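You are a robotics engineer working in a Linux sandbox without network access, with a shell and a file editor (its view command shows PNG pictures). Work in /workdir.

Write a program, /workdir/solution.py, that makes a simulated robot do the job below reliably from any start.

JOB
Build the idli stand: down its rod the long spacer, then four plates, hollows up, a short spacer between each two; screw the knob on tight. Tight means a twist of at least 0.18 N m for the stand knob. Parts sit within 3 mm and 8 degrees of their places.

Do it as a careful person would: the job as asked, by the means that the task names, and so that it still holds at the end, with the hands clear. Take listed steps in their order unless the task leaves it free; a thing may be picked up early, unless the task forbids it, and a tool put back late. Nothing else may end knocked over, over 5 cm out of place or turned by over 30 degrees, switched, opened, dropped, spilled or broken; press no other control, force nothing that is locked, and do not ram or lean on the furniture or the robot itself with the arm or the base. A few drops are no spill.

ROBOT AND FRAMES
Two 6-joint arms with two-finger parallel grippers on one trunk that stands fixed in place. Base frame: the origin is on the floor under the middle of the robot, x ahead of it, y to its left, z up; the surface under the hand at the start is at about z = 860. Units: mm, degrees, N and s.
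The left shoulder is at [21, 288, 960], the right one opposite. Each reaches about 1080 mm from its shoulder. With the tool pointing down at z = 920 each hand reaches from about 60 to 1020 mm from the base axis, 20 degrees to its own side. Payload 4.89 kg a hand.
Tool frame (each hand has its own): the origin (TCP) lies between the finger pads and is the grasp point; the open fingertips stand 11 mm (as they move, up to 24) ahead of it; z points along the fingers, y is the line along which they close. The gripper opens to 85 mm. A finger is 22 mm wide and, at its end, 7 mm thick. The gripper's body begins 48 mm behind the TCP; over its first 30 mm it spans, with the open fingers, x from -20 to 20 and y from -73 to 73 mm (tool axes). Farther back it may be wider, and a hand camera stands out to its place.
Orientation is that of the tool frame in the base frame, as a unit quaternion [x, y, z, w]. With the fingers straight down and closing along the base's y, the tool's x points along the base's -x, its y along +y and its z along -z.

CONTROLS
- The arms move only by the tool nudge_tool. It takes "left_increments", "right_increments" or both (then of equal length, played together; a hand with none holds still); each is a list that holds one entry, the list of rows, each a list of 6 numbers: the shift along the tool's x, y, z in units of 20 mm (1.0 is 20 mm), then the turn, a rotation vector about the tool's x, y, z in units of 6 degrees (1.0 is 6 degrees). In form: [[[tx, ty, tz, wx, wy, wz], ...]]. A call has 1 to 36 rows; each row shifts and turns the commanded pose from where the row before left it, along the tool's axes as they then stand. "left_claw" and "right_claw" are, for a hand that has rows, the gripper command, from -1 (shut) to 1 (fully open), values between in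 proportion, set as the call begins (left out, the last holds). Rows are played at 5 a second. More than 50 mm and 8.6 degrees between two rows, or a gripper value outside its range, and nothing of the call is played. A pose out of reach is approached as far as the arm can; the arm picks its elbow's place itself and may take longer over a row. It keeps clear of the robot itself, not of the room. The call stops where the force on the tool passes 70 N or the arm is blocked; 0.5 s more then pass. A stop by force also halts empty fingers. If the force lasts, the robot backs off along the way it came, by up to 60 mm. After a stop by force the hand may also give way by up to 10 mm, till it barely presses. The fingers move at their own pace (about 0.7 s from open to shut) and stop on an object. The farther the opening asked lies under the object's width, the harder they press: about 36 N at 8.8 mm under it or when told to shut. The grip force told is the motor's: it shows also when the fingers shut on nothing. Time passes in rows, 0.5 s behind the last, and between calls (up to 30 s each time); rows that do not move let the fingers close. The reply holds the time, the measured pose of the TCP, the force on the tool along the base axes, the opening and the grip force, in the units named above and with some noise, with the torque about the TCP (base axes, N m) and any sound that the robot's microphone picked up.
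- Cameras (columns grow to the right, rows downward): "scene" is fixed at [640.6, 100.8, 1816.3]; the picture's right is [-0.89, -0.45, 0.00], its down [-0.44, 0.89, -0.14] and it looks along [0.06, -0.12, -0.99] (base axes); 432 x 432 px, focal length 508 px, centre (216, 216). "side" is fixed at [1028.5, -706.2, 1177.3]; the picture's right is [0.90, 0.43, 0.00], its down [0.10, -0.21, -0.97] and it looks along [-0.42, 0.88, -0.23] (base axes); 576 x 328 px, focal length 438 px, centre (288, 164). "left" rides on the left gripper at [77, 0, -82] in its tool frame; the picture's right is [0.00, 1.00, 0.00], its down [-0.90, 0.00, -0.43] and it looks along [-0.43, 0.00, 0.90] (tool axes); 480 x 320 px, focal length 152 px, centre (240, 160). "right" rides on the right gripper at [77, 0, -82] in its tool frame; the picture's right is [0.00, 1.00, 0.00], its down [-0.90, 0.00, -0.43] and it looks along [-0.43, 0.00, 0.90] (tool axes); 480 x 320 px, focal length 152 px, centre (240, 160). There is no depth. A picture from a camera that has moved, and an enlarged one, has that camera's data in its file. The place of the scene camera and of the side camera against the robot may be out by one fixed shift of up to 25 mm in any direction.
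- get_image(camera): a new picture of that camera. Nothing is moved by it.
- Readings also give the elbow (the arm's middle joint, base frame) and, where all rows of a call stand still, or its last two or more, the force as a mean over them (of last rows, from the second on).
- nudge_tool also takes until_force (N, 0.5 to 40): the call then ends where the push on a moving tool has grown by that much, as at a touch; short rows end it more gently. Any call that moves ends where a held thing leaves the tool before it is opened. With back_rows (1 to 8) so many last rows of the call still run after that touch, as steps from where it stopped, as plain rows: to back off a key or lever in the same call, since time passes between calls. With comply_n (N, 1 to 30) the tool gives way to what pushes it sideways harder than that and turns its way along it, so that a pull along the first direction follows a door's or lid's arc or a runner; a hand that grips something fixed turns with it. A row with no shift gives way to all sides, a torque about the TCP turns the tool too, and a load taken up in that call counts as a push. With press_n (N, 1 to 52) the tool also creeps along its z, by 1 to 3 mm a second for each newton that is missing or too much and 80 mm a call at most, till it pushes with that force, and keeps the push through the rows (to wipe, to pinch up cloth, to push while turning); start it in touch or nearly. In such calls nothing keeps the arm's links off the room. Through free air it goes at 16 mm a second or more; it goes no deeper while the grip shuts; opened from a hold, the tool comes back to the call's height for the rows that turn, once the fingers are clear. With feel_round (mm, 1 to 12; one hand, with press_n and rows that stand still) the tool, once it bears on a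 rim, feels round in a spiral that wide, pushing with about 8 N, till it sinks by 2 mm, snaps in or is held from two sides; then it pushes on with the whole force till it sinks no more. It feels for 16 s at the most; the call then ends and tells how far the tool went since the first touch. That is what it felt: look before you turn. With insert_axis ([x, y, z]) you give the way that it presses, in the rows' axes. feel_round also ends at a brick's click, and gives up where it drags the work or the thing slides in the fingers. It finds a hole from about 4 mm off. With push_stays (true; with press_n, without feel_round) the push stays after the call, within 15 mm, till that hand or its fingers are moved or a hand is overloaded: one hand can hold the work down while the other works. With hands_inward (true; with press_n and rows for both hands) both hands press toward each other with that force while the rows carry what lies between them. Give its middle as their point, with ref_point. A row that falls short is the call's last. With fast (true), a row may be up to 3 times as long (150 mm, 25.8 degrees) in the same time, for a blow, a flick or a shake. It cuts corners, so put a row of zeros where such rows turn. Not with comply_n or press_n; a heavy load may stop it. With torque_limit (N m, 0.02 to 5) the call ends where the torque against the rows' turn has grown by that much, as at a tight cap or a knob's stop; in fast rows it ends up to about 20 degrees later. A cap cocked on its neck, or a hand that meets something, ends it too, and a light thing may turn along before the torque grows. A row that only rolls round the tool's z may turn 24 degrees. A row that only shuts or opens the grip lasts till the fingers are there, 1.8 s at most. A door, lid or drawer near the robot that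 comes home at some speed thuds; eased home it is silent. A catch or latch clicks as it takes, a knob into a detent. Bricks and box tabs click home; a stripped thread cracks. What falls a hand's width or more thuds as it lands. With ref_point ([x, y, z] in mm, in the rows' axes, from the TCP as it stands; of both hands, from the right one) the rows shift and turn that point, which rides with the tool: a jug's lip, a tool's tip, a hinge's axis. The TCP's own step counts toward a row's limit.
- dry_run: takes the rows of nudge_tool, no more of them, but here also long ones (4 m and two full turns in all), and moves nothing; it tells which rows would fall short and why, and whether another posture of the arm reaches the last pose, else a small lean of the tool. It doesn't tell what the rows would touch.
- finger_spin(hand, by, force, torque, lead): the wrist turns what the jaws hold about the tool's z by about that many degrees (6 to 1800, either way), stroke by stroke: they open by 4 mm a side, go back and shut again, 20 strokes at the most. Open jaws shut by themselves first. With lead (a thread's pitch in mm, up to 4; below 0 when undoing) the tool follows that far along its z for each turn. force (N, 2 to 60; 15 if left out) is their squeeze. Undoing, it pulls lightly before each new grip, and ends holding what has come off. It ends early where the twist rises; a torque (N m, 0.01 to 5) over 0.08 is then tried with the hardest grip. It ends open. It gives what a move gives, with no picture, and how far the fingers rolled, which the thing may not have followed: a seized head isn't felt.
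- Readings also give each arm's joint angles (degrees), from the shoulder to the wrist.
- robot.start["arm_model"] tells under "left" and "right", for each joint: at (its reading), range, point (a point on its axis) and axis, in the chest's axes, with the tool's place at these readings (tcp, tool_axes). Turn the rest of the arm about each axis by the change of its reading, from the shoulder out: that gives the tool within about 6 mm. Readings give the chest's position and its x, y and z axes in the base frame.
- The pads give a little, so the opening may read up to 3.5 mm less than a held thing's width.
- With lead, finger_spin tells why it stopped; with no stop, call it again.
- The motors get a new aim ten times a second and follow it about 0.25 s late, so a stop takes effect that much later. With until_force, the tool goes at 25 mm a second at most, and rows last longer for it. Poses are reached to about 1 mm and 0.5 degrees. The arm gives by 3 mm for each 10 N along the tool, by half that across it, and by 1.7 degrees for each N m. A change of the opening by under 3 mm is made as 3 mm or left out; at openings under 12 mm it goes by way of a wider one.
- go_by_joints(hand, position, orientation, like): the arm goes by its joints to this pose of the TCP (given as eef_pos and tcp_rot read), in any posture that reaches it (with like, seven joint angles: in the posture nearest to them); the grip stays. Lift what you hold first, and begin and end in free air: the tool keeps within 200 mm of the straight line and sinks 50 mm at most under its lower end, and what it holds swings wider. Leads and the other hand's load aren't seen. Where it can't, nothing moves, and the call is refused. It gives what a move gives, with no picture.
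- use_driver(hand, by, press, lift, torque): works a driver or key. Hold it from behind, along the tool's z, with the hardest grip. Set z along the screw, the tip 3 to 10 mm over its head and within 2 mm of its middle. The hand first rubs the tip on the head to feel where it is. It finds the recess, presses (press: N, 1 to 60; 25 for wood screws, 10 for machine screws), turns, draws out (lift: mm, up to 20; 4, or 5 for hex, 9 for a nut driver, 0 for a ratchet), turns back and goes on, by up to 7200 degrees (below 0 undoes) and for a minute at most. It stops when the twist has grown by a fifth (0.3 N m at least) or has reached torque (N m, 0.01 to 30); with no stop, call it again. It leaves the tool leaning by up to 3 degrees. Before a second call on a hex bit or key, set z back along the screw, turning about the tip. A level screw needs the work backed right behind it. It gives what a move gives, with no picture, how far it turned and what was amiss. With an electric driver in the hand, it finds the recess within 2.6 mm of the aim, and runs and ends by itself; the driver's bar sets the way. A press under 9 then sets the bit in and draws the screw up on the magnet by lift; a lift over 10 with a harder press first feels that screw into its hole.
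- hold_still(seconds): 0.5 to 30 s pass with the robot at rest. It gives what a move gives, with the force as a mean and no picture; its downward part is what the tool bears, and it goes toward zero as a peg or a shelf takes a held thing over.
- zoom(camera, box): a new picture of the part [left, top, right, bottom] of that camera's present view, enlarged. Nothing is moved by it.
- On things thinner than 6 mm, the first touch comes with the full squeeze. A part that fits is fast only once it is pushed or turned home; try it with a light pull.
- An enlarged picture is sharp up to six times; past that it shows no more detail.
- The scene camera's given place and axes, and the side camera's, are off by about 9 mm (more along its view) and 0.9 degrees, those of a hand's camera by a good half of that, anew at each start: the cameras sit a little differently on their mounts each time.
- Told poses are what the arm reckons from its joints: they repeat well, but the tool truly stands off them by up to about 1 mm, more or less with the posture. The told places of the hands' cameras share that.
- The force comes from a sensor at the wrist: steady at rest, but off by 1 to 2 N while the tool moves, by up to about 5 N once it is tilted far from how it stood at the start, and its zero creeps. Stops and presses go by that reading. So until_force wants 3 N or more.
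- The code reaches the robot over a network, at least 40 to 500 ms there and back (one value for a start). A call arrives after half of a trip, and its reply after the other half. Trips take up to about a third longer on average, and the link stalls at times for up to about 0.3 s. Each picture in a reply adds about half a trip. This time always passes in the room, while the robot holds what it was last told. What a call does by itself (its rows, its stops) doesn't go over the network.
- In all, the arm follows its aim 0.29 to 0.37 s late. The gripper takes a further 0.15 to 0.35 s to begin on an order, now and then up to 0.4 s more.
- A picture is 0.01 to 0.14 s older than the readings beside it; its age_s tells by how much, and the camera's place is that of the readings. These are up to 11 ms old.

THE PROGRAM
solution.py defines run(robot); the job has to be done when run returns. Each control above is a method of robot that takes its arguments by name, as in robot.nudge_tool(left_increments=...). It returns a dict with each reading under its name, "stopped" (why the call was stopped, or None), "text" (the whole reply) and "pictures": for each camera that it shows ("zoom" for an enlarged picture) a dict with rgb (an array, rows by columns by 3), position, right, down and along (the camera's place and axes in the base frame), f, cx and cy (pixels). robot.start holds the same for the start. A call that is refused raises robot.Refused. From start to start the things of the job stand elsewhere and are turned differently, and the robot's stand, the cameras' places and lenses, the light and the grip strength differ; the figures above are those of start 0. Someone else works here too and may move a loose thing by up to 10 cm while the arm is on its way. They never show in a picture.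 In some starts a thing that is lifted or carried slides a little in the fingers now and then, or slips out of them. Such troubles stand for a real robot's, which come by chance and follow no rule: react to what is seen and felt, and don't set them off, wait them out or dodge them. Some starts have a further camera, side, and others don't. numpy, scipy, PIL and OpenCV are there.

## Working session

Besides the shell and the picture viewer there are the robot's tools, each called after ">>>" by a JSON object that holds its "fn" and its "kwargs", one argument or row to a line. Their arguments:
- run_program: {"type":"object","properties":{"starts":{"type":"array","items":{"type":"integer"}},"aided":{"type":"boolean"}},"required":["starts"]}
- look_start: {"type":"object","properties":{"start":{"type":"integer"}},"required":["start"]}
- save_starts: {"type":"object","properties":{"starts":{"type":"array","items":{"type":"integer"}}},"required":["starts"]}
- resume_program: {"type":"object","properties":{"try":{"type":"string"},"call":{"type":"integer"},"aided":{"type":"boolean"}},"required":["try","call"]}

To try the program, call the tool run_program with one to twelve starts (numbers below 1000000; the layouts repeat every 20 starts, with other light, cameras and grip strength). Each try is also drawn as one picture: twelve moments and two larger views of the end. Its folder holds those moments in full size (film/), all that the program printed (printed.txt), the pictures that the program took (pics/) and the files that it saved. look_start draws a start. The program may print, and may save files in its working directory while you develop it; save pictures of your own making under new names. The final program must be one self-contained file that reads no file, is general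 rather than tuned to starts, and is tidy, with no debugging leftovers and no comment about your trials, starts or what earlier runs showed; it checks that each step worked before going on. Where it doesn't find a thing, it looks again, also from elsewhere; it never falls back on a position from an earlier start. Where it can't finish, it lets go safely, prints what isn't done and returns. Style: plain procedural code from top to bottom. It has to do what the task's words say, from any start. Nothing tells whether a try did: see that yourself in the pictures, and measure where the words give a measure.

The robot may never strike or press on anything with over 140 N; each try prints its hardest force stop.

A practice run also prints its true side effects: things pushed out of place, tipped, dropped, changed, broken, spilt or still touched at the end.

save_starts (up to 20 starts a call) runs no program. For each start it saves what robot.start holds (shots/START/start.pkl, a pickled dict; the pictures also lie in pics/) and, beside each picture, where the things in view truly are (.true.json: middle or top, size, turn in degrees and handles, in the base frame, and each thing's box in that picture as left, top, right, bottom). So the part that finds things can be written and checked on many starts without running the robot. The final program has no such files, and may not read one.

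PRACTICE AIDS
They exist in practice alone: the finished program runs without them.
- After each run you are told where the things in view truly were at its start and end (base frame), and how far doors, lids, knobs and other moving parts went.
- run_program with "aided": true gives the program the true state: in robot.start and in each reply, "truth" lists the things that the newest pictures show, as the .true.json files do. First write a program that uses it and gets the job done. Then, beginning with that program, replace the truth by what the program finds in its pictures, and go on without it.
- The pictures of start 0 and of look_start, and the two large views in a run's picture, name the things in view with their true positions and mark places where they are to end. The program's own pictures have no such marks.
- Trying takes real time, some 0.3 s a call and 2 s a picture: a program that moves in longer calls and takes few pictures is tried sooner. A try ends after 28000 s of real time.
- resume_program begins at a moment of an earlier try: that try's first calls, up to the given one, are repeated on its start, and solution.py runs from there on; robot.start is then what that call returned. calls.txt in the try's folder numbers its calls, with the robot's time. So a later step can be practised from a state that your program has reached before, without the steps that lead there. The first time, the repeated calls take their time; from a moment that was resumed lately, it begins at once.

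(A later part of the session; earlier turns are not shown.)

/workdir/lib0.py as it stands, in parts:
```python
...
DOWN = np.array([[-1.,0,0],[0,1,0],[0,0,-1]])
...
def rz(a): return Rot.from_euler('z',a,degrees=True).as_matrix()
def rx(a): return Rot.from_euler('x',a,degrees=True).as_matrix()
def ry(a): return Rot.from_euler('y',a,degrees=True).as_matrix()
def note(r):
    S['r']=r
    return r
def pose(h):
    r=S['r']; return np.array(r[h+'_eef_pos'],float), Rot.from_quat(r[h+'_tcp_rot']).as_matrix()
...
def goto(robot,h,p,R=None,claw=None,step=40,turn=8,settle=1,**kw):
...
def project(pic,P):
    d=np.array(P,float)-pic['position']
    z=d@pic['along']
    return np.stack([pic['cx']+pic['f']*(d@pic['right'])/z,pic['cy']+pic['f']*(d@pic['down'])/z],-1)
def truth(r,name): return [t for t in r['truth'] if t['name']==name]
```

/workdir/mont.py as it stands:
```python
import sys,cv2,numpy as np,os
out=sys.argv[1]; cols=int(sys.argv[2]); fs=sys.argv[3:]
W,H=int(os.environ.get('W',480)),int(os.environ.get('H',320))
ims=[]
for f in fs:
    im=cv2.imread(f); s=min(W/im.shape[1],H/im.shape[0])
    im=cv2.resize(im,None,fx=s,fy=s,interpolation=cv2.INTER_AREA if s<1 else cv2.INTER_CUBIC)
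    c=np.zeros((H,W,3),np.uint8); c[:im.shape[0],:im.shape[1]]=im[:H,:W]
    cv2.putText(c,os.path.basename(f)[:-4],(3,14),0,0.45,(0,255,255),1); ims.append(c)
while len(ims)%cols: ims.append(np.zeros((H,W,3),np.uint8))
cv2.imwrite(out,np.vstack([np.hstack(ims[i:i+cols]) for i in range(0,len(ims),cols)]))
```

View /workdir/v/m.png

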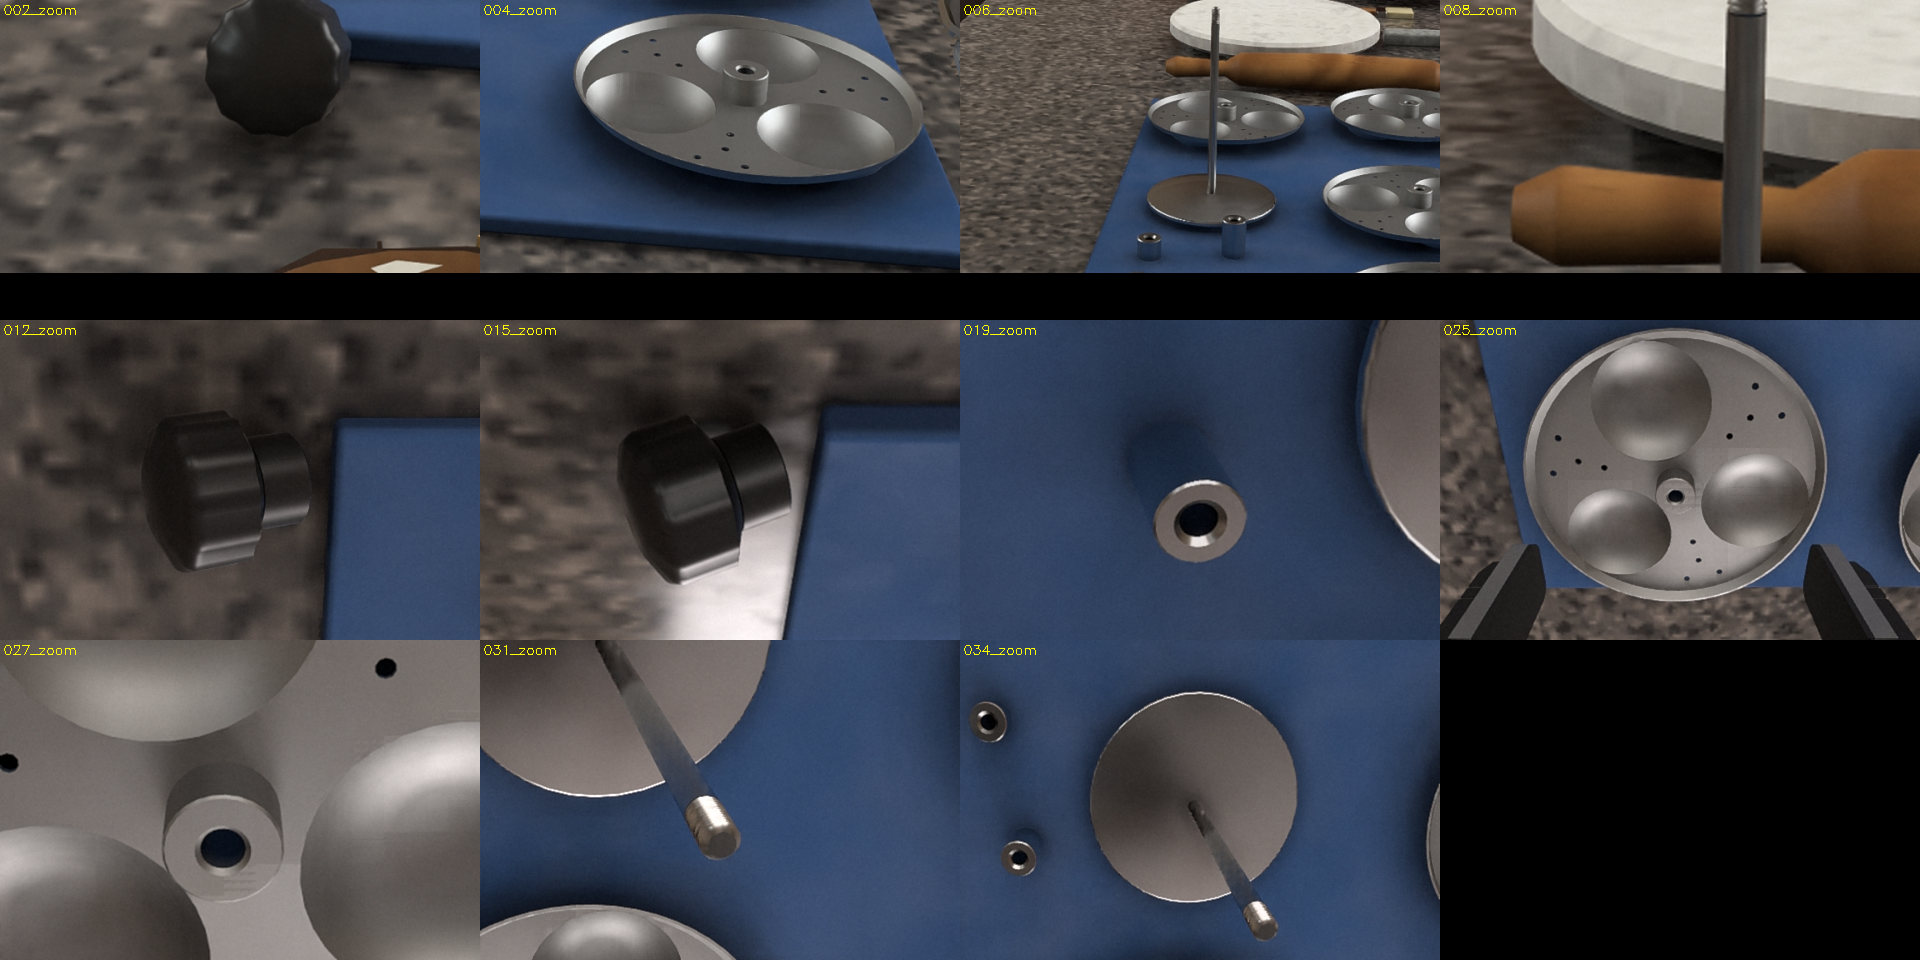

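```bash
cd /workdir; cat > kin.py <<'E'
def tool_R(az,tilt):
    # fingers lean toward azimuth az; camera (tool +x) on the upper / far side
    return rz(az)@ry(-tilt)@np.diag([1.,-1,-1])
def ik(h,p,R):
    s=-1 if h=='left' else 1
    b=np.array([60,-420*s,960.])
    W=p-242*R[:,2]; d=W-b; r=np.hypot(d[0],d[1])
    phi=np.arctan2(d[1],d[0])-s*np.arcsin(134/r)
    u=np.array([np.cos(phi),np.sin(phi),0]); n=np.array([-u[1],u[0],0])
    a=np.cross(R[:,2],n); a/=np.linalg.norm(a)
    w1=W-100*a; x,z=(w1-b)@u,w1[2]-b[2]; L=np.hypot(x,z)
    if L>817: return None
    el=np.degrees(np.arccos((L*L-425**2-392.2**2)/(2*425*392.2)))
    sh=90-np.degrees(np.arctan2(z,x)+np.arccos((L*L+425**2-392.2**2)/(2*425*L)))
    j5=sh+el+np.degrees(np.arctan2(a[2],a@u))
    j6=np.degrees(np.arccos(R[:,2]@n*-s))
    j7=s*np.degrees(np.arctan2(np.cross(-a,R[:,0])@R[:,2],-a@R[:,0]))
    return np.array([s*np.degrees(phi),sh,0,el,j5,j6,j7]),w1
E
cat lib0.py kin.py > t.py; cat >> t.py <<'E'
np.set_printoptions(precision=1,suppress=True)
s=pickle.load(open('shots/0/start.pkl','rb')); note(s)
for h in('left','right'):
    print(ik(h,*pose(h)),s[h+'_joint angles'])
for h,P in [('left',(900,-175,880)),('right',(900,-175,880)),('left',(900,0,880)),('right',(900,0,880)),('left',(750,0,1060)),('right',(750,200,1060)),('left',(920,410,880))]:
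    print(h,P)
    for az in range(-120,121,20):
        o=[ik(h,np.array(P,float),tool_R(az,t)) for t in(45,55)]
        if o[0] is not None: print('  ',az,[ (q[0][[3,5,6]].round().tolist(),round(q[1][2]-868)) if q else None for q in o])
E
python3 t.py
```

```text
(array([16.4,  6.9,  0. , 82.1, 89. , 90. , 16.6]), array([ 447.2,  166. , 1388.6])) [16.4, 7.0, 0.0, 82.0, 89.0, 90.0, 16.5]
(array([-1.4,  4.2,  0. , 86.6, 90.9, 90. , -1.4]), array([ 486.1, -296.2, 1378.8])) [-1.4, 4.2, 0.0, 86.5, 90.8, 90.0, -1.4]
left (900, -175, 880)
   -60 [([31.0, 116.0, 151.0], 121), ([37.0, 121.0, 155.0], 77)]
   -40 [([36.0, 100.0, 170.0], 114), ([42.0, 102.0, 171.0], 70)]
   -20 [([33.0, 83.0, -173.0], 113), ([39.0, 82.0, -174.0], 69)]
   0 [([16.0, 67.0, -155.0], 119), ([23.0, 63.0, -159.0], 74)]
right (900, -175, 880)
   -80 [([17.0, 46.0, -78.0], 198), ([7.0, 36.0, -72.0], 175)]
   -60 [([48.0, 46.0, -106.0], 164), ([49.0, 36.0, -107.0], 127)]
   -40 [([64.0, 54.0, -133.0], 135), ([65.0, 46.0, -137.0], 91)]
   -20 [([73.0, 67.0, -155.0], 119), ([75.0, 62.0, -158.0], 75)]
   0 [([79.0, 83.0, -173.0], 113), ([82.0, 82.0, -174.0], 69)]
   20 [([81.0, 101.0, 169.0], 114), ([84.0, 103.0, 171.0], 70)]
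   40 [([79.0, 117.0, 149.0], 122), ([82.0, 123.0, 153.0], 78)]
   60 [([72.0, 129.0, 126.0], 142), ([75.0, 138.0, 129.0], 99)]
   80 [([60.0, 135.0, 98.0], 173), ([63.0, 145.0, 97.0], 141)]
   100 [([37.0, 133.0, 71.0], 206), ([36.0, 142.0, 64.0], 187)]
left (900, 0, 880)
   -100 [([23.0, 135.0, 87.0], 187), ([26.0, 145.0, 83.0], 161)]
   -80 [([49.0, 132.0, 115.0], 153), ([52.0, 142.0, 117.0], 113)]
   -60 [([60.0, 123.0, 140.0], 129), ([63.0, 130.0, 144.0], 84)]
   -40 [([65.0, 108.0, 161.0], 116), ([69.0, 112.0, 164.0], 72)]
   -20 [([66.0, 91.0, 179.0], 112), ([69.0, 92.0, 179.0], 69)]
   0 [([61.0, 74.0, -164.0], 115), ([64.0, 71.0, -166.0], 71)]
   20 [([51.0, 59.0, -144.0], 126), ([53.0, 53.0, -148.0], 81)]
   40 [([33.0, 49.0, -120.0], 148), ([35.0, 40.0, -123.0], 106)]
right (900, 0, 880)
   -40 [([33.0, 49.0, -120.0], 148), ([35.0, 40.0, -123.0], 106)]
   -20 [([51.0, 59.0, -144.0], 126), ([53.0, 53.0, -148.0], 81)]
   0 [([61.0, 74.0, -164.0], 115), ([64.0, 71.0, -166.0], 71)]
   20 [([66.0, 91.0, 179.0], 112), ([69.0, 92.0, 179.0], 69)]
   40 [([65.0, 108.0, 161.0], 116), ([69.0, 112.0, 164.0], 72)]
   60 [([60.0, 123.0, 140.0], 129), ([63.0, 130.0, 144.0], 84)]
   80 [([49.0, 132.0, 115.0], 153), ([52.0, 142.0, 117.0], 113)]
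   100 [([23.0, 135.0, 87.0], 187), ([26.0, 145.0, 83.0], 161)]
left (750, 0, 1060)
   -120 [([36.0, 132.0, 63.0], 396), ([34.0, 139.0, 55.0], 378)]
   -100 [([61.0, 135.0, 89.0], 365), ([64.0, 145.0, 85.0], 338)]
   -80 [([76.0, 132.0, 117.0], 331), ([81.0, 141.0, 119.0], 291)]
   -60 [([84.0, 121.0, 142.0], 307), ([90.0, 128.0, 146.0], 263)]
   -40 [([88.0, 106.0, 163.0], 295), ([94.0, 110.0, 166.0], 251)]
   -20 [([87.0, 88.0, -178.0], 292), ([93.0, 88.0, -179.0], 249)]
   0 [([83.0, 71.0, -160.0], 297), ([87.0, 67.0, -163.0], 253)]
   20 [([74.0, 57.0, -139.0], 310), ([78.0, 49.0, -143.0], 266)]
   40 [([61.0, 47.0, -113.0], 336), ([64.0, 38.0, -114.0], 297)]
   60 [([39.0, 45.0, -84.0], 370), ([39.0, 35.0, -80.0], 345)]
right (750, 200, 1060)
   -20 [([28.0, 51.0, -126.0], 322), ([35.0, 42.0, -129.0], 279)]
   0 [([48.0, 63.0, -149.0], 303), ([53.0, 57.0, -153.0], 258)]
   20 [([57.0, 78.0, -168.0], 294), ([64.0, 76.0, -170.0], 250)]
   40 [([61.0, 96.0, 174.0], 293), ([68.0, 97.0, 175.0], 249)]
   60 [([60.0, 112.0, 156.0], 298), ([66.0, 117.0, 159.0], 254)]
   80 [([52.0, 126.0, 134.0], 314), ([59.0, 133.0, 139.0], 269)]
   100 [([34.0, 134.0, 108.0], 341), ([42.0, 143.0, 109.0], 304)]
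left (920, 410, 880)
   -100 [([9.0, 128.0, 52.0], 226), None]
   -80 [([49.0, 134.0, 76.0], 200), ([49.0, 143.0, 70.0], 179)]
   -60 [([67.0, 134.0, 104.0], 166), ([70.0, 144.0, 104.0], 131)]
   -40 [([78.0, 127.0, 131.0], 137), ([81.0, 135.0, 135.0], 93)]
   -20 [([83.0, 114.0, 154.0], 120), ([86.0, 119.0, 157.0], 75)]
   0 [([85.0, 97.0, 173.0], 113), ([88.0, 99.0, 174.0], 69)]
   20 [([82.0, 80.0, -170.0], 114), ([84.0, 78.0, -171.0], 70)]
   40 [([75.0, 64.0, -150.0], 122), ([77.0, 58.0, -154.0], 77)]
   60 [([65.0, 51.0, -127.0], 140), ([66.0, 43.0, -131.0], 97)]
   80 [([49.0, 45.0, -100.0], 171), ([49.0, 35.0, -99.0], 138)]
   100 [([17.0, 46.0, -72.0], 205), None]
```

```bash
cd /workdir; cat >> lib0.py <<'E'
def zoomat(robot,cam,X,w,tag=None):
    pic=robot.get_image(camera=cam)['pictures'][cam]
    X=np.array(X,float)
    u,v=project(pic,X); d=(X-pic['position'])@pic['along']; s=w*pic['f']/d
    H,W=pic['rgb'].shape[:2]; a=W/H
    box=[int(max(0,u-s*a/2)),int(max(0,v-s/2)),int(min(W,u+s*a/2)),int(min(H,v+s/2))]
    return robot.zoom(camera=cam,box=box)['pictures']['zoom']
def show(r,h,tag=''):
    print(tag,r['clock'],r[h+'_eef_pos'],'F',r[h+'_force'],'T',r[h+'_wrist_torque'],'op',r[h+'_opening'],r[h+'_finger_force'],'stop',r['stopped'])
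    base=('clock','left_','right_','chest','right joints','left joints')
    for l in r['text'].split('\n'):
        if not l.startswith(base): print('    |',l)
E
cat > e2.py <<'E'
def run(robot):
    r=note(robot.start); h='right'
    K=np.array(truth(r,'stand knob')[0]['centre'])
    F=np.array(truth(r,'idli stand foot')[0]['centre'])
    P=min((np.array(t['centre']) for t in truth(r,'idli plate')),key=lambda c:c[1])
    p,R=pose(h)
    # low looks with the camera underneath
    Ru=rz(40)@ry(-40)@DOWN
    goto(robot,h,[600,-200,1050],Ru)
    for X,w,z in ((K,45,905),(P,110,935)):
        r=goto(robot,h,[X[0]-20,X[1]-17,z+40],Ru)
        r=goto(robot,h,[X[0]-20,X[1]-17,z+15],Ru,until_force=4);show(r,h)
        zoomat(robot,h,X,w)
        goto(robot,h,[X[0]-20,X[1]-17,1060],Ru)
    r=goto(robot,h,[F[0]-40,F[1]-90,1070],Ru)
    r=goto(robot,h,[F[0]-10,F[1]-80,1000],Ru)
    zoomat(robot,h,F+[0,0,65],45)
    r=goto(robot,h,[F[0]-10,F[1]-80,940],Ru)
    zoomat(robot,h,F+[0,0,-70],80)
    goto(robot,h,[F[0]-40,F[1]-90,1070],Ru)
    goto(robot,h,[600,-200,1050],DOWN)
    # fingertip length against opening, on the counter
    for op in (85,60,40,25,16,0):
        goto(robot,h,[600,-200,895],DOWN,claw=op/42.5-1,settle=4)
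        r=goto(robot,h,[600,-200,865],DOWN,step=2,until_force=4,settle=0);show(r,h,f'op{op}')
        r=note(robot.hold_still(seconds=0.5));show(r,h)
    goto(robot,h,[600,-200,1000],rz(90)@DOWN)
    goto(robot,h,[600,-200,1000],tool_R(0,0)@rz(60))
    r=goto(robot,h,[600,-200,1000],tool_R(60,45),claw=16/42.5-1);show(r,h)
    print(r['right_joint angles'],ik(h,*pose(h))[0])
    zoomat(robot,'side',[570,-250,1050],300)
    zoomat(robot,'side',[600,-200,1000],80)
    zoomat(robot,'scene',[570,-250,1050],400)
    robot.get_image(camera=h)
    goto(robot,h,[600,-200,895],tool_R(60,45))
    r=goto(robot,h,[600,-200,865],step=2,until_force=4,settle=0);show(r,h,'tilted')
    r=note(robot.hold_still(seconds=0.5));show(r,h)
    r=goto(robot,h,[600,-200,1000],tool_R(40,45))
    zoomat(robot,'left',[570,-250,1080],300)
E
cat lib0.py kin.py e2.py > solution.py; python3 -c "
exec(open('lib0.py').read());exec(open('kin.py').read())
np.set_printoptions(precision=1,suppress=True)
p=np.array([600,-200,1000.])
for R in (DOWN,rz(90)@DOWN,rz(-90)@DOWN,tool_R(0,0)@rz(60),tool_R(60,0),tool_R(60,45),tool_R(40,45)): print(ik('right',p,R)[0])"
```

```text
[  8.9  13.3   0.   96.3 109.6  90.    8.9]
[  8.9  13.3   0.   96.3 109.6  90.  -81.1]
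[  8.9  13.3   0.   96.3 109.6  90.   98.9]
[   8.9   13.3    0.    96.3  109.6   90.  -111.1]
[  8.9  13.3   0.   96.3 109.6  90.  128.9]
[ -8.    5.6   0.  123.4 149.6 131.  119.8]
[ -3.4   5.    0.  128.7 169.7 119.1 146.2]
```

```bash
cd /workdir; python3 - <<'E'
s=open('e2.py').read()
s=s.replace("rz(90)@DOWN)\n    goto(robot,h,[600,-200,1000],tool_R(0,0)@rz(60))","rz(-90)@DOWN)")
open('e2.py','w').write(s)
E
cat lib0.py kin.py e2.py > solution.py
```

```text
(no output)
```

>>> {"fn": "run_program", "kwargs": {
  "starts": [3],
  "aided": true
}}

```text
start 3: the program ran to its end; ended at 70 s after 53 calls; force stops 0; side effects: none; picture: runs/005_start3/film.png
truly, at the start (base frame, mm): long spacer middle [725.0, 10.0, 881.0], turned -90.0 degrees; idli plate middle [700.0, 275.0, 880.0], turned -90.0 degrees; short spacer middle [665.0, -50.0, 875.0], turned -90.0 degrees; idli plate middle [850.0, 275.0, 880.0], turned -65.0 degrees; short spacer middle [673.0, -106.0, 875.0], turned -63.0 degrees; idli plate middle [850.0, 100.0, 880.0], turned -40.0 degrees; short spacer middle [665.0, 10.0, 875.0], turned -90.0 degrees; idli plate middle [850.0, -75.0, 880.0], turned -15.0 degrees; stand knob middle [636.0, -211.0, 874.0], turned 166.0 degrees; idli stand foot middle [700.0, 100.0, 944.0], turned -90.0 degrees; coconut half middle [690.0, -340.0, 885.0], turned -90.0 degrees; blue parts board middle [775.0, 100.0, 864.0], turned -90.0 degrees; peanut meal bowl middle [650.0, -440.0, 879.0], turned -90.0 degrees; rolling pin middle [800.0, 435.0, 879.0], turned -90.0 degrees
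truly, at the end (base frame, mm): long spacer middle [725.0, 10.0, 881.0], turned -90.0 degrees; idli plate middle [700.0, 275.0, 880.0], turned -90.0 degrees; short spacer middle [665.0, -50.0, 875.0], turned -90.0 degrees; idli plate middle [850.0, 275.0, 880.0], turned -65.0 degrees; short spacer middle [673.0, -106.0, 875.0], turned -63.0 degrees; idli plate middle [850.0, 100.0, 880.0], turned -40.0 degrees; short spacer middle [665.0, 10.0, 875.0], turned -90.0 degrees; idli plate middle [850.0, -75.0, 880.0], turned -15.0 degrees; stand knob middle [636.0, -211.0, 874.0], turned 166.0 degrees; coconut half middle [690.0, -340.0, 885.0], turned -90.0 degrees; peanut meal bowl middle [650.0, -440.0, 879.0], turned -90.0 degrees; coconut scraper crank middle [910.0, -277.0, 970.0], turned to 0.0 degrees (shut 0.0, open 360.0); idli stand foot middle [700.0, 100.0, 944.0], turned -90.0 degrees; blue parts board middle [775.0, 100.0, 864.0], turned -90.0 degrees; rolling pin middle [800.0, 435.0, 879.0], turned -90.0 degrees
truly, parts that move: coconut scraper crank turns from 0 (shut) to 360 (open) degrees: 0 at the start, 0 to 0 on the way, 0 at the end; coffee mill crank turns from 0 (shut) to 360 (open) degrees: 0 at the start, 0 to 0 on the way, 0 at the end
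ce on the tool changed by as much as was asked; the commanded pose now lies on the row's line, as far along as the tool got
 41.4 [600.2, -199.7, 882.6] F [-0.1, 0.1, -0.2] T [-0.02, -0.01, 0.02] op 40.3 0.0 stop None
op25 45.3 [599.9, -200.7, 883.9] F [0.1, 0.2, 1.1] T [-0.01, 0.0, 0.02] op 25.3 0.1 stop stopped in row 8 (right hand): the force on the tool changed by as much as was asked; the commanded pose now lies on the row's line, as far along as the tool got
    | stopped in row 8 (right hand): the force on the tool changed by as much as was asked; the commanded pose now lies on the row's line, as far along as the tool got
 46.4 [599.9, -200.7, 883.9] F [-0.1, 0.0, 0.7] T [0.0, 0.01, 0.02] op 25.3 0.0 stop None
op16 50.4 [600.2, -199.2, 884.4] F [-0.1, 0.1, 1.2] T [-0.02, 0.0, 0.02] op 15.4 0.0 stop stopped in row 8 (right hand): the force on the tool changed by as much as was asked; the commanded pose now lies on the row's line, as far along as the tool got
    | stopped in row 8 (right hand): the force on the tool changed by as much as was asked; the commanded pose now lies on the row's line, as far along as the tool got
 51.5 [600.2, -199.2, 884.4] F [-0.2, -0.3, 0.7] T [0.03, -0.02, 0.03] op 15.4 0.0 stop None
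op0 55.5 [599.5, -200.5, 884.1] F [-0.4, 0.0, 1.1] T [-0.02, -0.03, 0.02] op 0.0 24.1 stop stopped in row 8 (right hand): the force on the tool changed by as much as was asked; the commanded pose now lies on the row's line, as far along as the tool got
    | stopped in row 8 (right hand): the force on the tool changed by as much as was asked; the commanded pose now lies on the row's line, as far along as the tool got
 56.5 [599.5, -200.5, 884.1] F [-0.2, -0.3, 0.5] T [0.01, -0.03, 0.03] op 0.0 24.2 stop None
 62.3 [599.7, -200.0, 1000.0] F [0.2, 0.3, -2.6] T [0.16, -0.1, 0.06] op 16.0 0.1 stop None
[-8.0, 5.7, 0.0, 123.1, 148.6, 48.9, 119.2] [ -8.02592364   5.64996006   0.         123.12669856 148.68984549
 131.13576962 119.22176964]
tilted 67.2 [600.1, -200.1, 884.8] F [1.0, 0.4, -1.5] T [0.13, -0.05, 0.11] op 16.0 0.0 stop stopped in row 9 (right hand): the force on the tool changed by as much as was asked; the commanded pose now lies on the row's line, as far along as the tool got
    | stopped in row 9 (right hand): the force on the tool changed by as much as was asked; the commanded pose now lies on the row's line, as far along as the tool got
 68.3 [600.1, -200.1, 884.8] F [0.6, -0.3, -1.8] T [0.17, -0.06, 0.12] op 16.0 0.0 stop None
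```

```bash
cd /workdir; grep -v '^    |' runs/005_start3/printed.txt | cut -c1-110; W=640 H=427 python3 mont.py v/m.png 3 runs/005_start3/pics/*zoom*.png $(ls runs/005_start3/pics/*right.png | tail -1)
```

```text
 5.8 [616.2, -228.1, 920.1] F [0.6, -0.1, -0.5] T [0.0, 0.03, 0.08] op 85.1 0.2 stop None
 12.2 [830.1, -91.9, 950.6] F [0.6, 0.0, -0.6] T [-0.01, 0.01, 0.07] op 85.1 0.0 stop None
op85 29.4 [600.3, -200.2, 870.8] F [0.3, 0.2, 1.3] T [-0.01, 0.0, 0.04] op 85.1 0.1 stop stopped in row 15 (ri
 30.5 [600.3, -200.2, 870.9] F [-0.1, 0.1, 0.6] T [-0.04, -0.02, 0.03] op 85.1 0.3 stop None
op60 35.0 [599.5, -200.2, 878.7] F [-0.1, -0.5, 1.2] T [0.06, -0.03, 0.04] op 60.5 0.1 stop stopped in row 11 
 36.1 [599.5, -200.2, 878.7] F [0.2, -0.4, 0.9] T [0.05, 0.0, 0.02] op 60.5 0.0 stop None
op40 40.3 [600.2, -199.7, 882.6] F [-0.1, 0.1, 0.0] T [-0.02, -0.02, 0.02] op 40.3 0.1 stop stopped in row 9 (
 41.4 [600.2, -199.7, 882.6] F [-0.1, 0.1, -0.2] T [-0.02, -0.01, 0.02] op 40.3 0.0 stop None
op25 45.3 [599.9, -200.7, 883.9] F [0.1, 0.2, 1.1] T [-0.01, 0.0, 0.02] op 25.3 0.1 stop stopped in row 8 (rig
 46.4 [599.9, -200.7, 883.9] F [-0.1, 0.0, 0.7] T [0.0, 0.01, 0.02] op 25.3 0.0 stop None
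op16 50.4 [600.2, -199.2, 884.4] F [-0.1, 0.1, 1.2] T [-0.02, 0.0, 0.02] op 15.4 0.0 stop stopped in row 8 (ri
 51.5 [600.2, -199.2, 884.4] F [-0.2, -0.3, 0.7] T [0.03, -0.02, 0.03] op 15.4 0.0 stop None
op0 55.5 [599.5, -200.5, 884.1] F [-0.4, 0.0, 1.1] T [-0.02, -0.03, 0.02] op 0.0 24.1 stop stopped in row 8 (r
 56.5 [599.5, -200.5, 884.1] F [-0.2, -0.3, 0.5] T [0.01, -0.03, 0.03] op 0.0 24.2 stop None
 62.3 [599.7, -200.0, 1000.0] F [0.2, 0.3, -2.6] T [0.16, -0.1, 0.06] op 16.0 0.1 stop None
[-8.0, 5.7, 0.0, 123.1, 148.6, 48.9, 119.2] [ -8.02592364   5.64996006   0.         123.12669856 148.68984549
 131.13576962 119.22176964]
tilted 67.2 [600.1, -200.1, 884.8] F [1.0, 0.4, -1.5] T [0.13, -0.05, 0.11] op 16.0 0.0 stop stopped in row 9 
 68.3 [600.1, -200.1, 884.8] F [0.6, -0.3, -1.8] T [0.17, -0.06, 0.12] op 16.0 0.0 stop None
```

View /workdir/v/m.png

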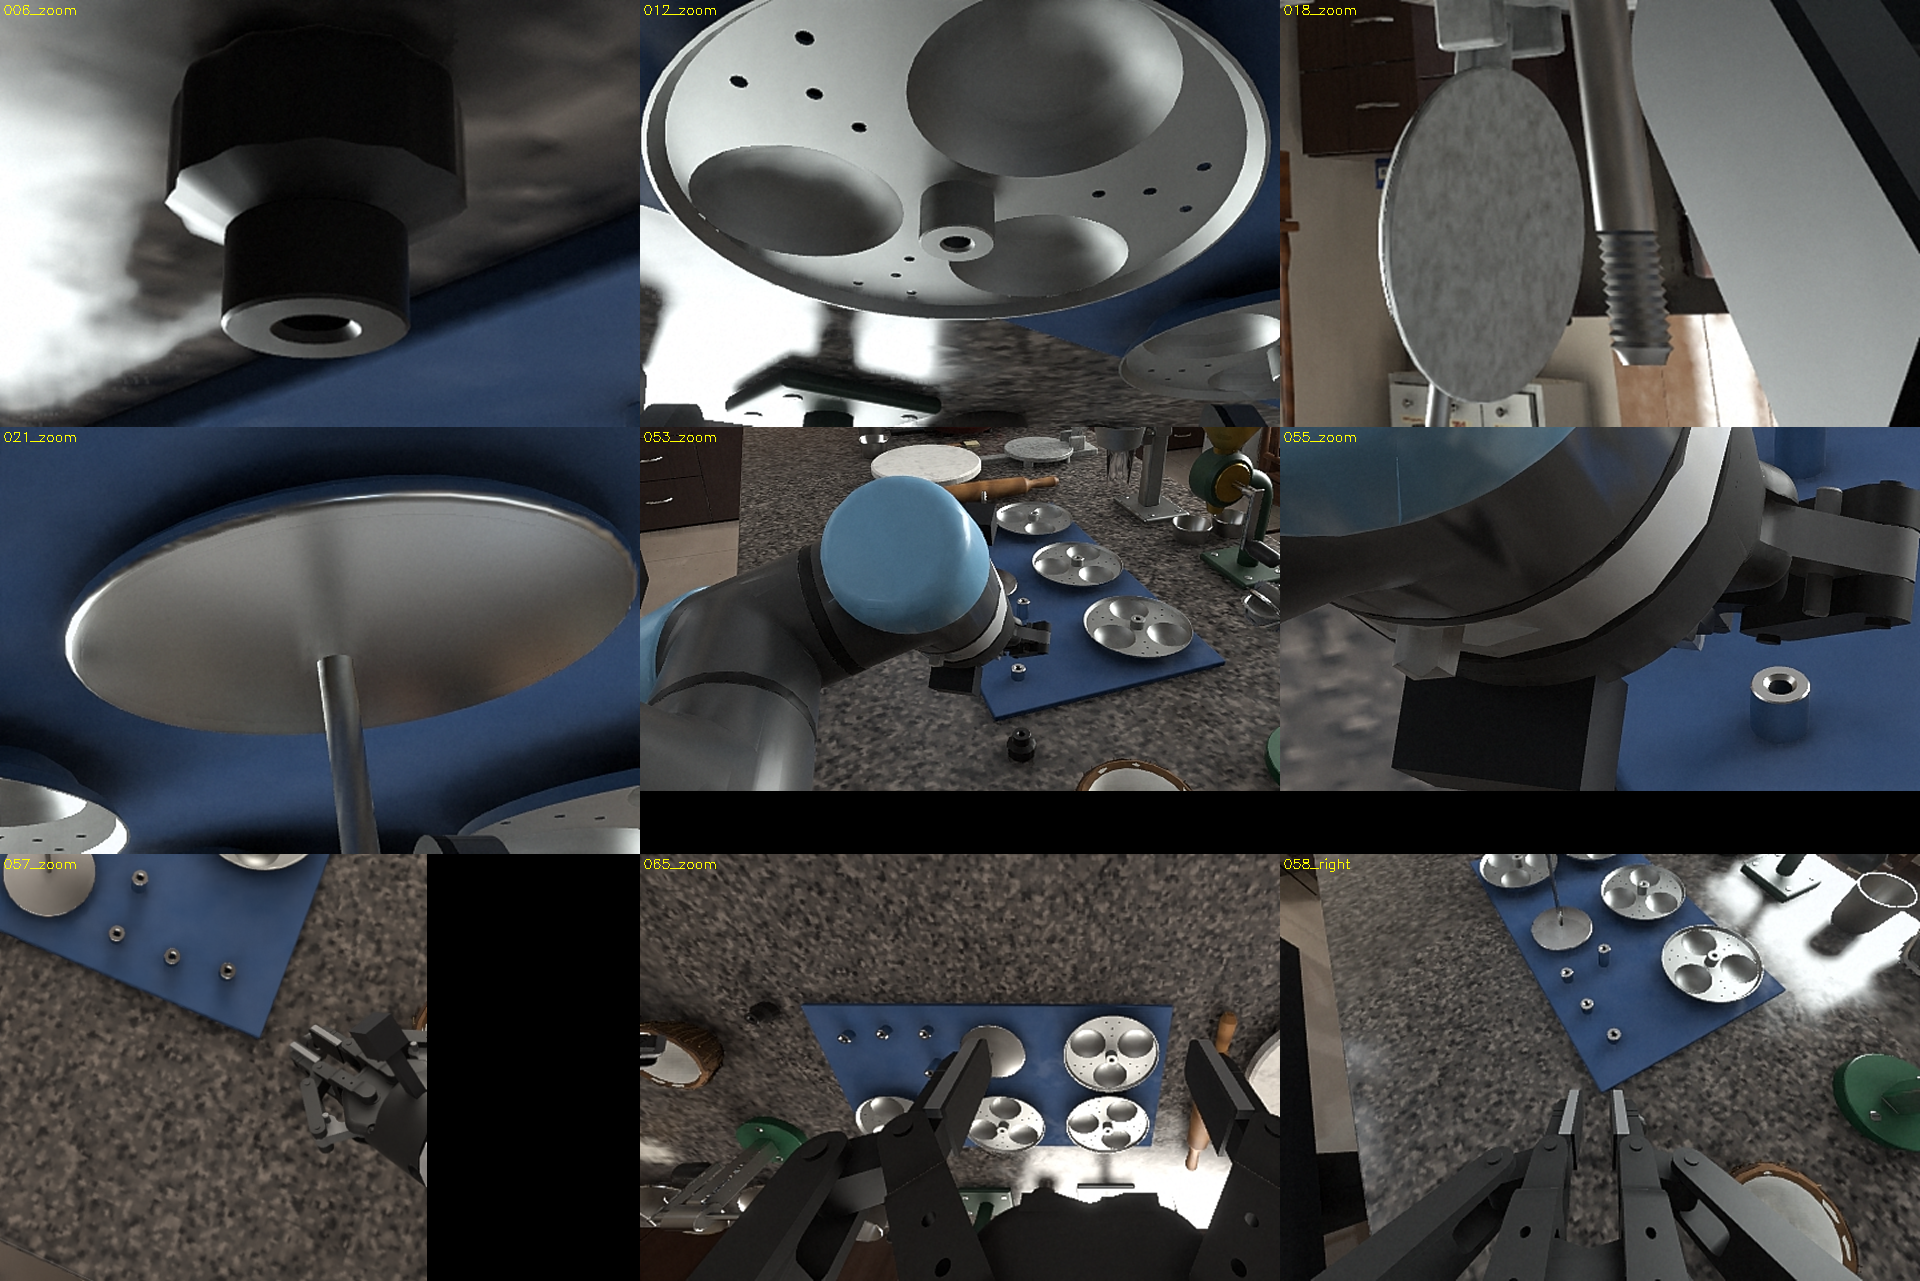

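```bash
cd /workdir; cat > e3.py <<'E'
def run(robot):
    r=note(robot.start)
    goto(robot,'right',[560,-150,1060],DOWN,claw=16/42.5-1)
    RL=rx(-90)@DOWN
    print(RL)
    goto(robot,'left',[600,230,1170],DOWN)
    goto(robot,'left',[620,130,1170],rz(25)@RL)
    zoomat(robot,'left',[560,-150,1180],340)
    zoomat(robot,'left',[560,-150,1140],200)
    goto(robot,'right',[560,-150,1060],rz(-90)@DOWN)
    zoomat(robot,'left',[560,-150,1180],340)
    goto(robot,'right',[560,-150,1060],rz(-90)@DOWN,claw=1,settle=5)
    zoomat(robot,'left',[560,-150,1140],200)
    goto(robot,'right',[560,-150,1060],rz(90)@DOWN@rz(80))
    goto(robot,'right',[560,-150,1060],rz(90)@DOWN,claw=36/42.5-1,settle=5)
    zoomat(robot,'left',[560,-150,1140],200)
    goto(robot,'right',[560,-150,1060],DOWN)
    goto(robot,'left',[500,330,1170],DOWN)
    out=[]
    goto(robot,'right',[560,-150,1060],rz(-90)@DOWN)
    for p,az,t in [((540,-150,960),90,25),((540,-150,940),45,45),((520,-100,940),100,45),((560,-120,1060),60,10),((560,-120,1000),60,55),((700,-60,1060),60,25),((660,0,1100),60,45)]:
        r=goto(robot,'right',p,tool_R(az,t),settle=2)
        out.append((dict(r),robot.get_image(camera='right')['pictures']['right'],robot.zoom(camera='right',box=[120,40,360,200])['pictures']['zoom']))
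    pickle.dump(out,open('cal.pkl','wb'))
E
cat lib0.py kin.py e3.py > solution.py
```

```text
(no output)
```

>>> {"fn": "run_program", "kwargs": {
  "starts": [3],
  "aided": true
}}

```text
start 3: the program ran to its end; ended at 49 s after 41 calls; force stops 0; side effects: none; picture: runs/006_start3/film.png
truly, at the start (base frame, mm): long spacer middle [725.0, 10.0, 881.0], turned -90.0 degrees; idli plate middle [700.0, 275.0, 880.0], turned -90.0 degrees; short spacer middle [665.0, -50.0, 875.0], turned -90.0 degrees; idli plate middle [850.0, 275.0, 880.0], turned -65.0 degrees; short spacer middle [673.0, -106.0, 875.0], turned -63.0 degrees; idli plate middle [850.0, 100.0, 880.0], turned -40.0 degrees; short spacer middle [665.0, 10.0, 875.0], turned -90.0 degrees; idli plate middle [850.0, -75.0, 880.0], turned -15.0 degrees; stand knob middle [636.0, -211.0, 874.0], turned 166.0 degrees; idli stand foot middle [700.0, 100.0, 944.0], turned -90.0 degrees; coconut half middle [690.0, -340.0, 885.0], turned -90.0 degrees; blue parts board middle [775.0, 100.0, 864.0], turned -90.0 degrees; peanut meal bowl middle [650.0, -440.0, 879.0], turned -90.0 degrees; rolling pin middle [800.0, 435.0, 879.0], turned -90.0 degrees
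truly, at the end (base frame, mm): long spacer middle [725.0, 10.0, 881.0], turned -90.0 degrees; idli plate middle [700.0, 275.0, 880.0], turned -90.0 degrees; short spacer middle [665.0, -50.0, 875.0], turned -90.0 degrees; idli plate middle [850.0, 275.0, 880.0], turned -65.0 degrees; short spacer middle [673.0, -106.0, 875.0], turned -63.0 degrees; idli plate middle [850.0, 100.0, 880.0], turned -40.0 degrees; short spacer middle [665.0, 10.0, 875.0], turned -90.0 degrees; idli plate middle [850.0, -75.0, 880.0], turned -15.0 degrees; stand knob middle [636.0, -211.0, 874.0], turned 166.0 degrees; idli stand foot middle [700.0, 100.0, 944.0], turned -90.0 degrees; blue parts board middle [775.0, 100.0, 864.0], turned -90.0 degrees; coconut scraper crank middle [910.0, -277.0, 970.0], turned to 0.0 degrees (shut 0.0, open 360.0); coffee mill crank middle [1030.0, -60.0, 974.0], turned to 0.0 degrees (shut 0.0, open 360.0); coconut half middle [690.0, -340.0, 885.0], turned -90.0 degrees; rolling pin middle [800.0, 435.0, 879.0], turned -90.0 degrees
truly, parts that move: coconut scraper crank turns from 0 (shut) to 360 (open) degrees: 0 at the start, 0 to 0 on the way, 0 at the end; coffee mill crank turns from 0 (shut) to 360 (open) degrees: 0 at the start, 0 to 0 on the way, 0 at the end
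[[-1.00000000e+00  0.00000000e+00  0.00000000e+00]
 [ 0.00000000e+00  2.22044605e-16 -1.00000000e+00]
 [ 0.00000000e+00 -1.00000000e+00 -2.22044605e-16]]
```

```bash
cd /workdir; ls runs/006_start3; cat > ortho.py <<'E'
exec(open('lib0.py').read())
import json,glob
def load(f):
    p={k:(np.array(v) if isinstance(v,list) else v) for k,v in json.load(open(f[:-4]+'.json')).items()}; p['rgb']=cv2.imread(f); return p
E
python3 - <<'E'
exec(open('ortho.py').read())
fs=sorted(glob.glob('runs/006_start3/pics/*zoom.png'))[:5]
ims=[]
for f in fs:
    p=load(f); s=2.0
    xs=np.arange(-130,130,1/s); zs=np.arange(300,-40,-1/s)
    X,Z=np.meshgrid(xs,zs); P=np.stack([560+X,np.full_like(X,-150),1060+Z],-1)
    uv=project(p,P).astype(np.float32)
    im=cv2.remap(p['rgb'],uv[...,0],uv[...,1],cv2.INTER_CUBIC)
    im=(255*(im/255.)**0.6).astype(np.uint8)
    for x in range(-120,130,20):
        cv2.line(im,(int((x+130)*s),0),(int((x+130)*s),8),(0,255,255)); cv2.putText(im,str(x),(int((x+130)*s)-10,20),0,.33,(0,255,255))
        for z in range(-40,300,20): cv2.circle(im,(int((x+130)*s),int((300-z)*s)),1,(0,255,0),-1)
    for z in range(-40,300,20): cv2.putText(im,str(z),(0,int((300-z)*s)+4),0,.35,(0,255,255))
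    ims.append(im); print(p['position'])
cv2.imwrite('v/m.png',np.hstack([ims[0],ims[2],ims[3],ims[4]]))
E
```

```text
cal.pkl
calls.txt
film
film.png
pics
printed.txt
solution.py
[ 515.9  171.7 1168.9]
[ 515.9  171.8 1168.9]
[ 515.7  171.9 1168.9]
[ 515.7  171.9 1168.9]
[ 515.7  171.9 1168.9]
```

View /workdir/v/m.png

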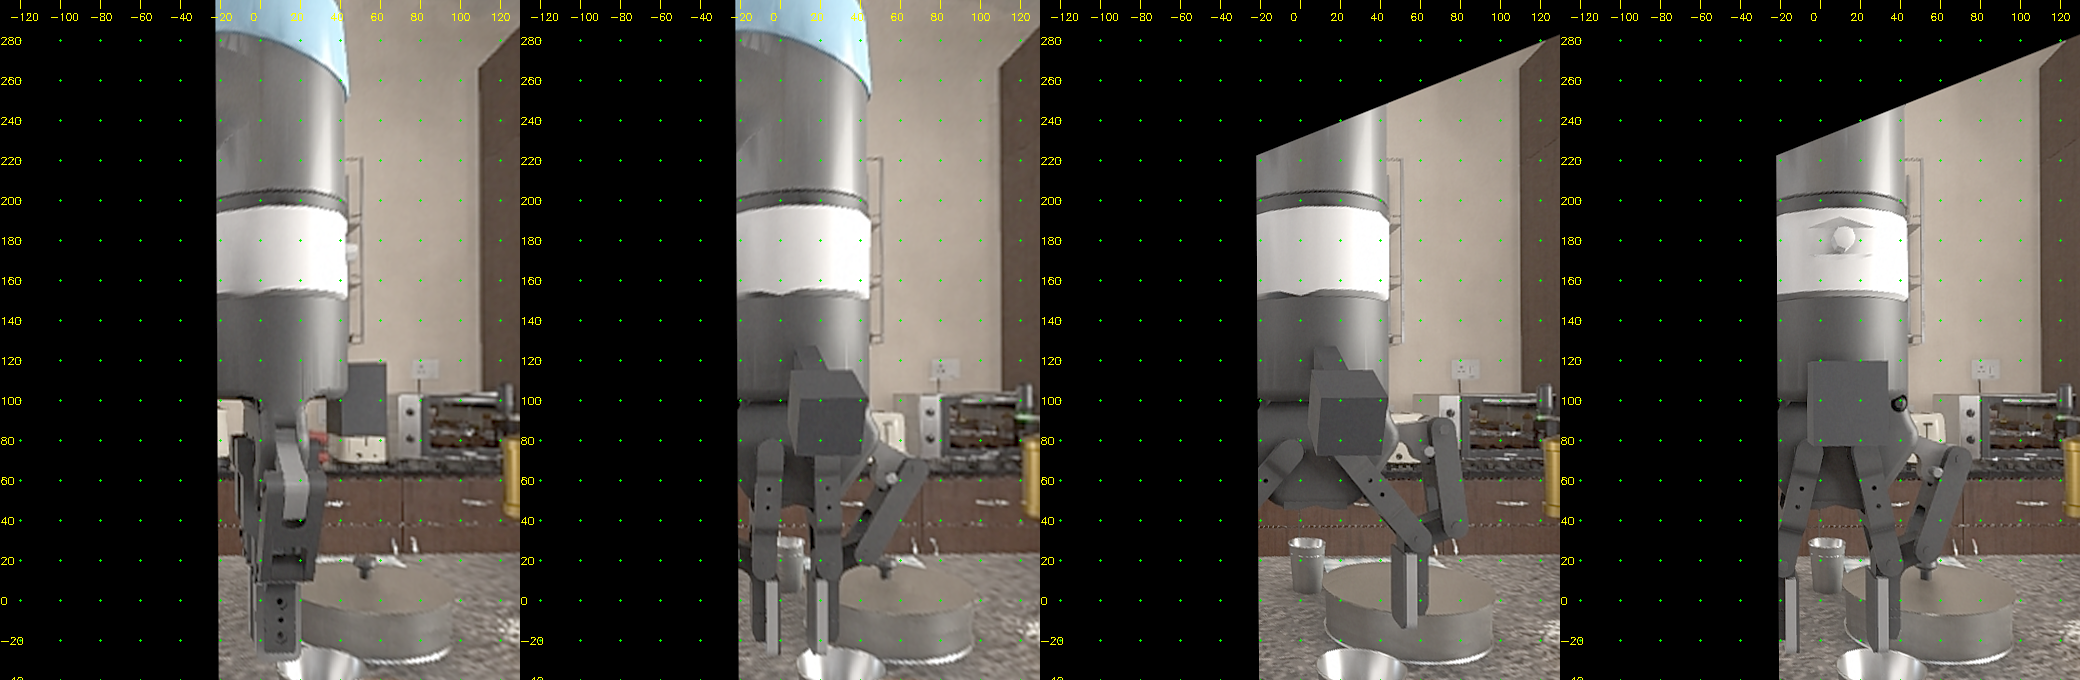

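```bash
cd /workdir; cat > calt.py <<'E'
exec(open('lib0.py').read())
from scipy.optimize import least_squares
import time,sys
np.set_printoptions(precision=2,suppress=True)
def corrected(pic,c):
    A=np.stack([pic['right'],pic['down'],pic['along']],1)
    A=Rot.from_matrix(A).as_matrix()
    B=A@Rot.from_rotvec(np.radians(c[3:6])).as_matrix()
    q=dict(pic); q['position']=pic['position']+A@c[:3]; q['right'],q['down'],q['along']=B.T
    if len(c)>7: q['f']=pic['f']*(1+c[7]/100)
    return q
def on_plane(pic,uv,z):
    d=pic['along']+np.outer((uv[:,0]-pic['cx'])/pic['f'],pic['right'])+np.outer((uv[:,1]-pic['cy'])/pic['f'],pic['down'])
    return pic['position']+d*((z-pic['position'][2])/d[:,2])[:,None]
def flat(pic,x0,y0,nx,ny,s,z):
    X,Y=np.meshgrid(x0+s*np.arange(nx),y0+s*np.arange(ny))
    uv=project(pic,np.stack([X,Y,np.full_like(X,z)],-1)).astype(np.float32)-0.5
    g=cv2.cvtColor(pic['rgb'],cv2.COLOR_RGB2GRAY).astype(np.float32)
    return cv2.remap(g,uv[...,0],uv[...,1],cv2.INTER_CUBIC,borderValue=0),cv2.remap(np.ones_like(g),uv[...,0],uv[...,1],cv2.INTER_LINEAR,borderValue=0)>0.99
def matches(pics,c,reach):
    x0,y0,n=350.,-400.,600
    P=[corrected(p,c) for p in pics]
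    F=[flat(p,x0,y0,n,n,1.0,c[6]) for p in P]
    F=[(cv2.GaussianBlur(g,(0,0),.8)-cv2.GaussianBlur(g,(0,0),5),m) for g,m in F]
    out=[]
    for i in range(len(P)):
      for j in range(i+1,len(P)):
        A,B=[],[]
        for v in range(50,n-50,25):
          for u in range(50,n-50,25):
            w=16;k=w+reach
            if not(F[i][1][v-w:v+w+1,u-w:u+w+1].all() and F[j][1][v-k:v+k+1,u-k:u+k+1].all()): continue
            m=cv2.matchTemplate(F[j][0][v-k:v+k+1,u-k:u+k+1],F[i][0][v-w:v+w+1,u-w:u+w+1],cv2.TM_CCOEFF_NORMED)
            b,a=np.unravel_index(m.argmax(),m.shape)
            if m[b,a]<0.75 or min(a,b)==0 or max(a,b)==2*reach: continue
            da=(m[b,a+1]-m[b,a-1])/2/(2*m[b,a]-m[b,a+1]-m[b,a-1]+1e-9); db=(m[b+1,a]-m[b-1,a])/2/(2*m[b,a]-m[b+1,a]-m[b-1,a]+1e-9)
            A.append([x0+u,y0+v,c[6]]);B.append([x0+u+a+da-reach,y0+v+b+db-reach,c[6]])
        if len(A)>4: out.append((i,j,project(P[i],A),project(P[j],B)))
    return out
def res(c,pics,M):
    P=[corrected(p,c) for p in pics]
    return np.concatenate([(on_plane(P[i],a,c[6])-on_plane(P[j],b,c[6]))[:,:2].ravel() for i,j,a,b in M])
if __name__=='__main__':
  D=pickle.load(open('runs/006_start3/cal.pkl','rb'))
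  for name,pics,nf in (('full',[d[1] for d in D],7),('zoom',[d[2] for d in D],7),('full f',[d[1] for d in D],8),('4',[D[k][1] for k in (0,1,2,3)],7),('3',[D[k][1] for k in (0,1,2)],7),('b',[D[k][1] for k in (2,3,4)],7)):
    c=np.array([0,0,0,0,0,0,860.,0])[:nf]
    t=time.time()
    for reach in (15,4):
        M=matches(pics,c,reach)
        s=least_squares(res,c,args=(pics,M),loss='soft_l1' if reach>5 else 'cauchy',f_scale=.3); c=s.x
    print(name,c,len(s.fun)//2,np.median(abs(s.fun)).round(3),round(time.time()-t,1))
    if name=='full':
        P=[corrected(p,c) for p in pics]
        for i,j,a,b in M: print('  ',i,j,len(a),np.median(on_plane(P[i],a,c[6])-on_plane(P[j],b,c[6]),0)[:2])
E
python3 calt.py
```

```text
full [  3.46   2.71   8.12  -0.14  -0.55  -0.07 860.41] 1660 0.127 2.8
   0 1 113 [-0.   -0.23]
   0 2 76 [ 0.02 -0.47]
   0 3 126 [-0.04 -0.23]
   0 4 96 [ 0.07 -0.14]
   0 5 56 [ 0.05 -0.15]
   0 6 11 [-0.13 -0.41]
   1 2 100 [ 0.04 -0.19]
   1 3 154 [-0.06  0.01]
   1 4 121 [0.08 0.12]
   1 5 83 [0.08 0.07]
   1 6 34 [-0.08 -0.16]
   2 3 83 [-0.12  0.16]
   2 4 78 [0.06 0.33]
   2 5 63 [0.01 0.26]
   2 6 26 [-0.17  0.03]
   3 4 119 [0.1  0.13]
   3 5 97 [0.14 0.11]
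   3 6 39 [ 0.03 -0.09]
   4 5 77 [-0.01 -0.05]
   4 6 31 [-0.19 -0.28]
   5 6 77 [-1.53  0.57]
zoom [  3.14   3.34   8.32  -0.07  -0.52  -0.03 860.32] 465 0.111 0.8
full f [  3.49   2.71   8.    -0.14  -0.56  -0.07 860.42   0.05] 1665 0.125 2.7
4 [  3.6    2.82   7.9   -0.12  -0.56  -0.06 860.31] 652 0.126 0.8
3 [  3.08   2.45   6.82  -0.13  -0.51  -0.07 861.66] 287 0.061 0.4
b [  2.61   2.8    8.17  -0.16  -0.49  -0.08 859.98] 280 0.067 0.4
```

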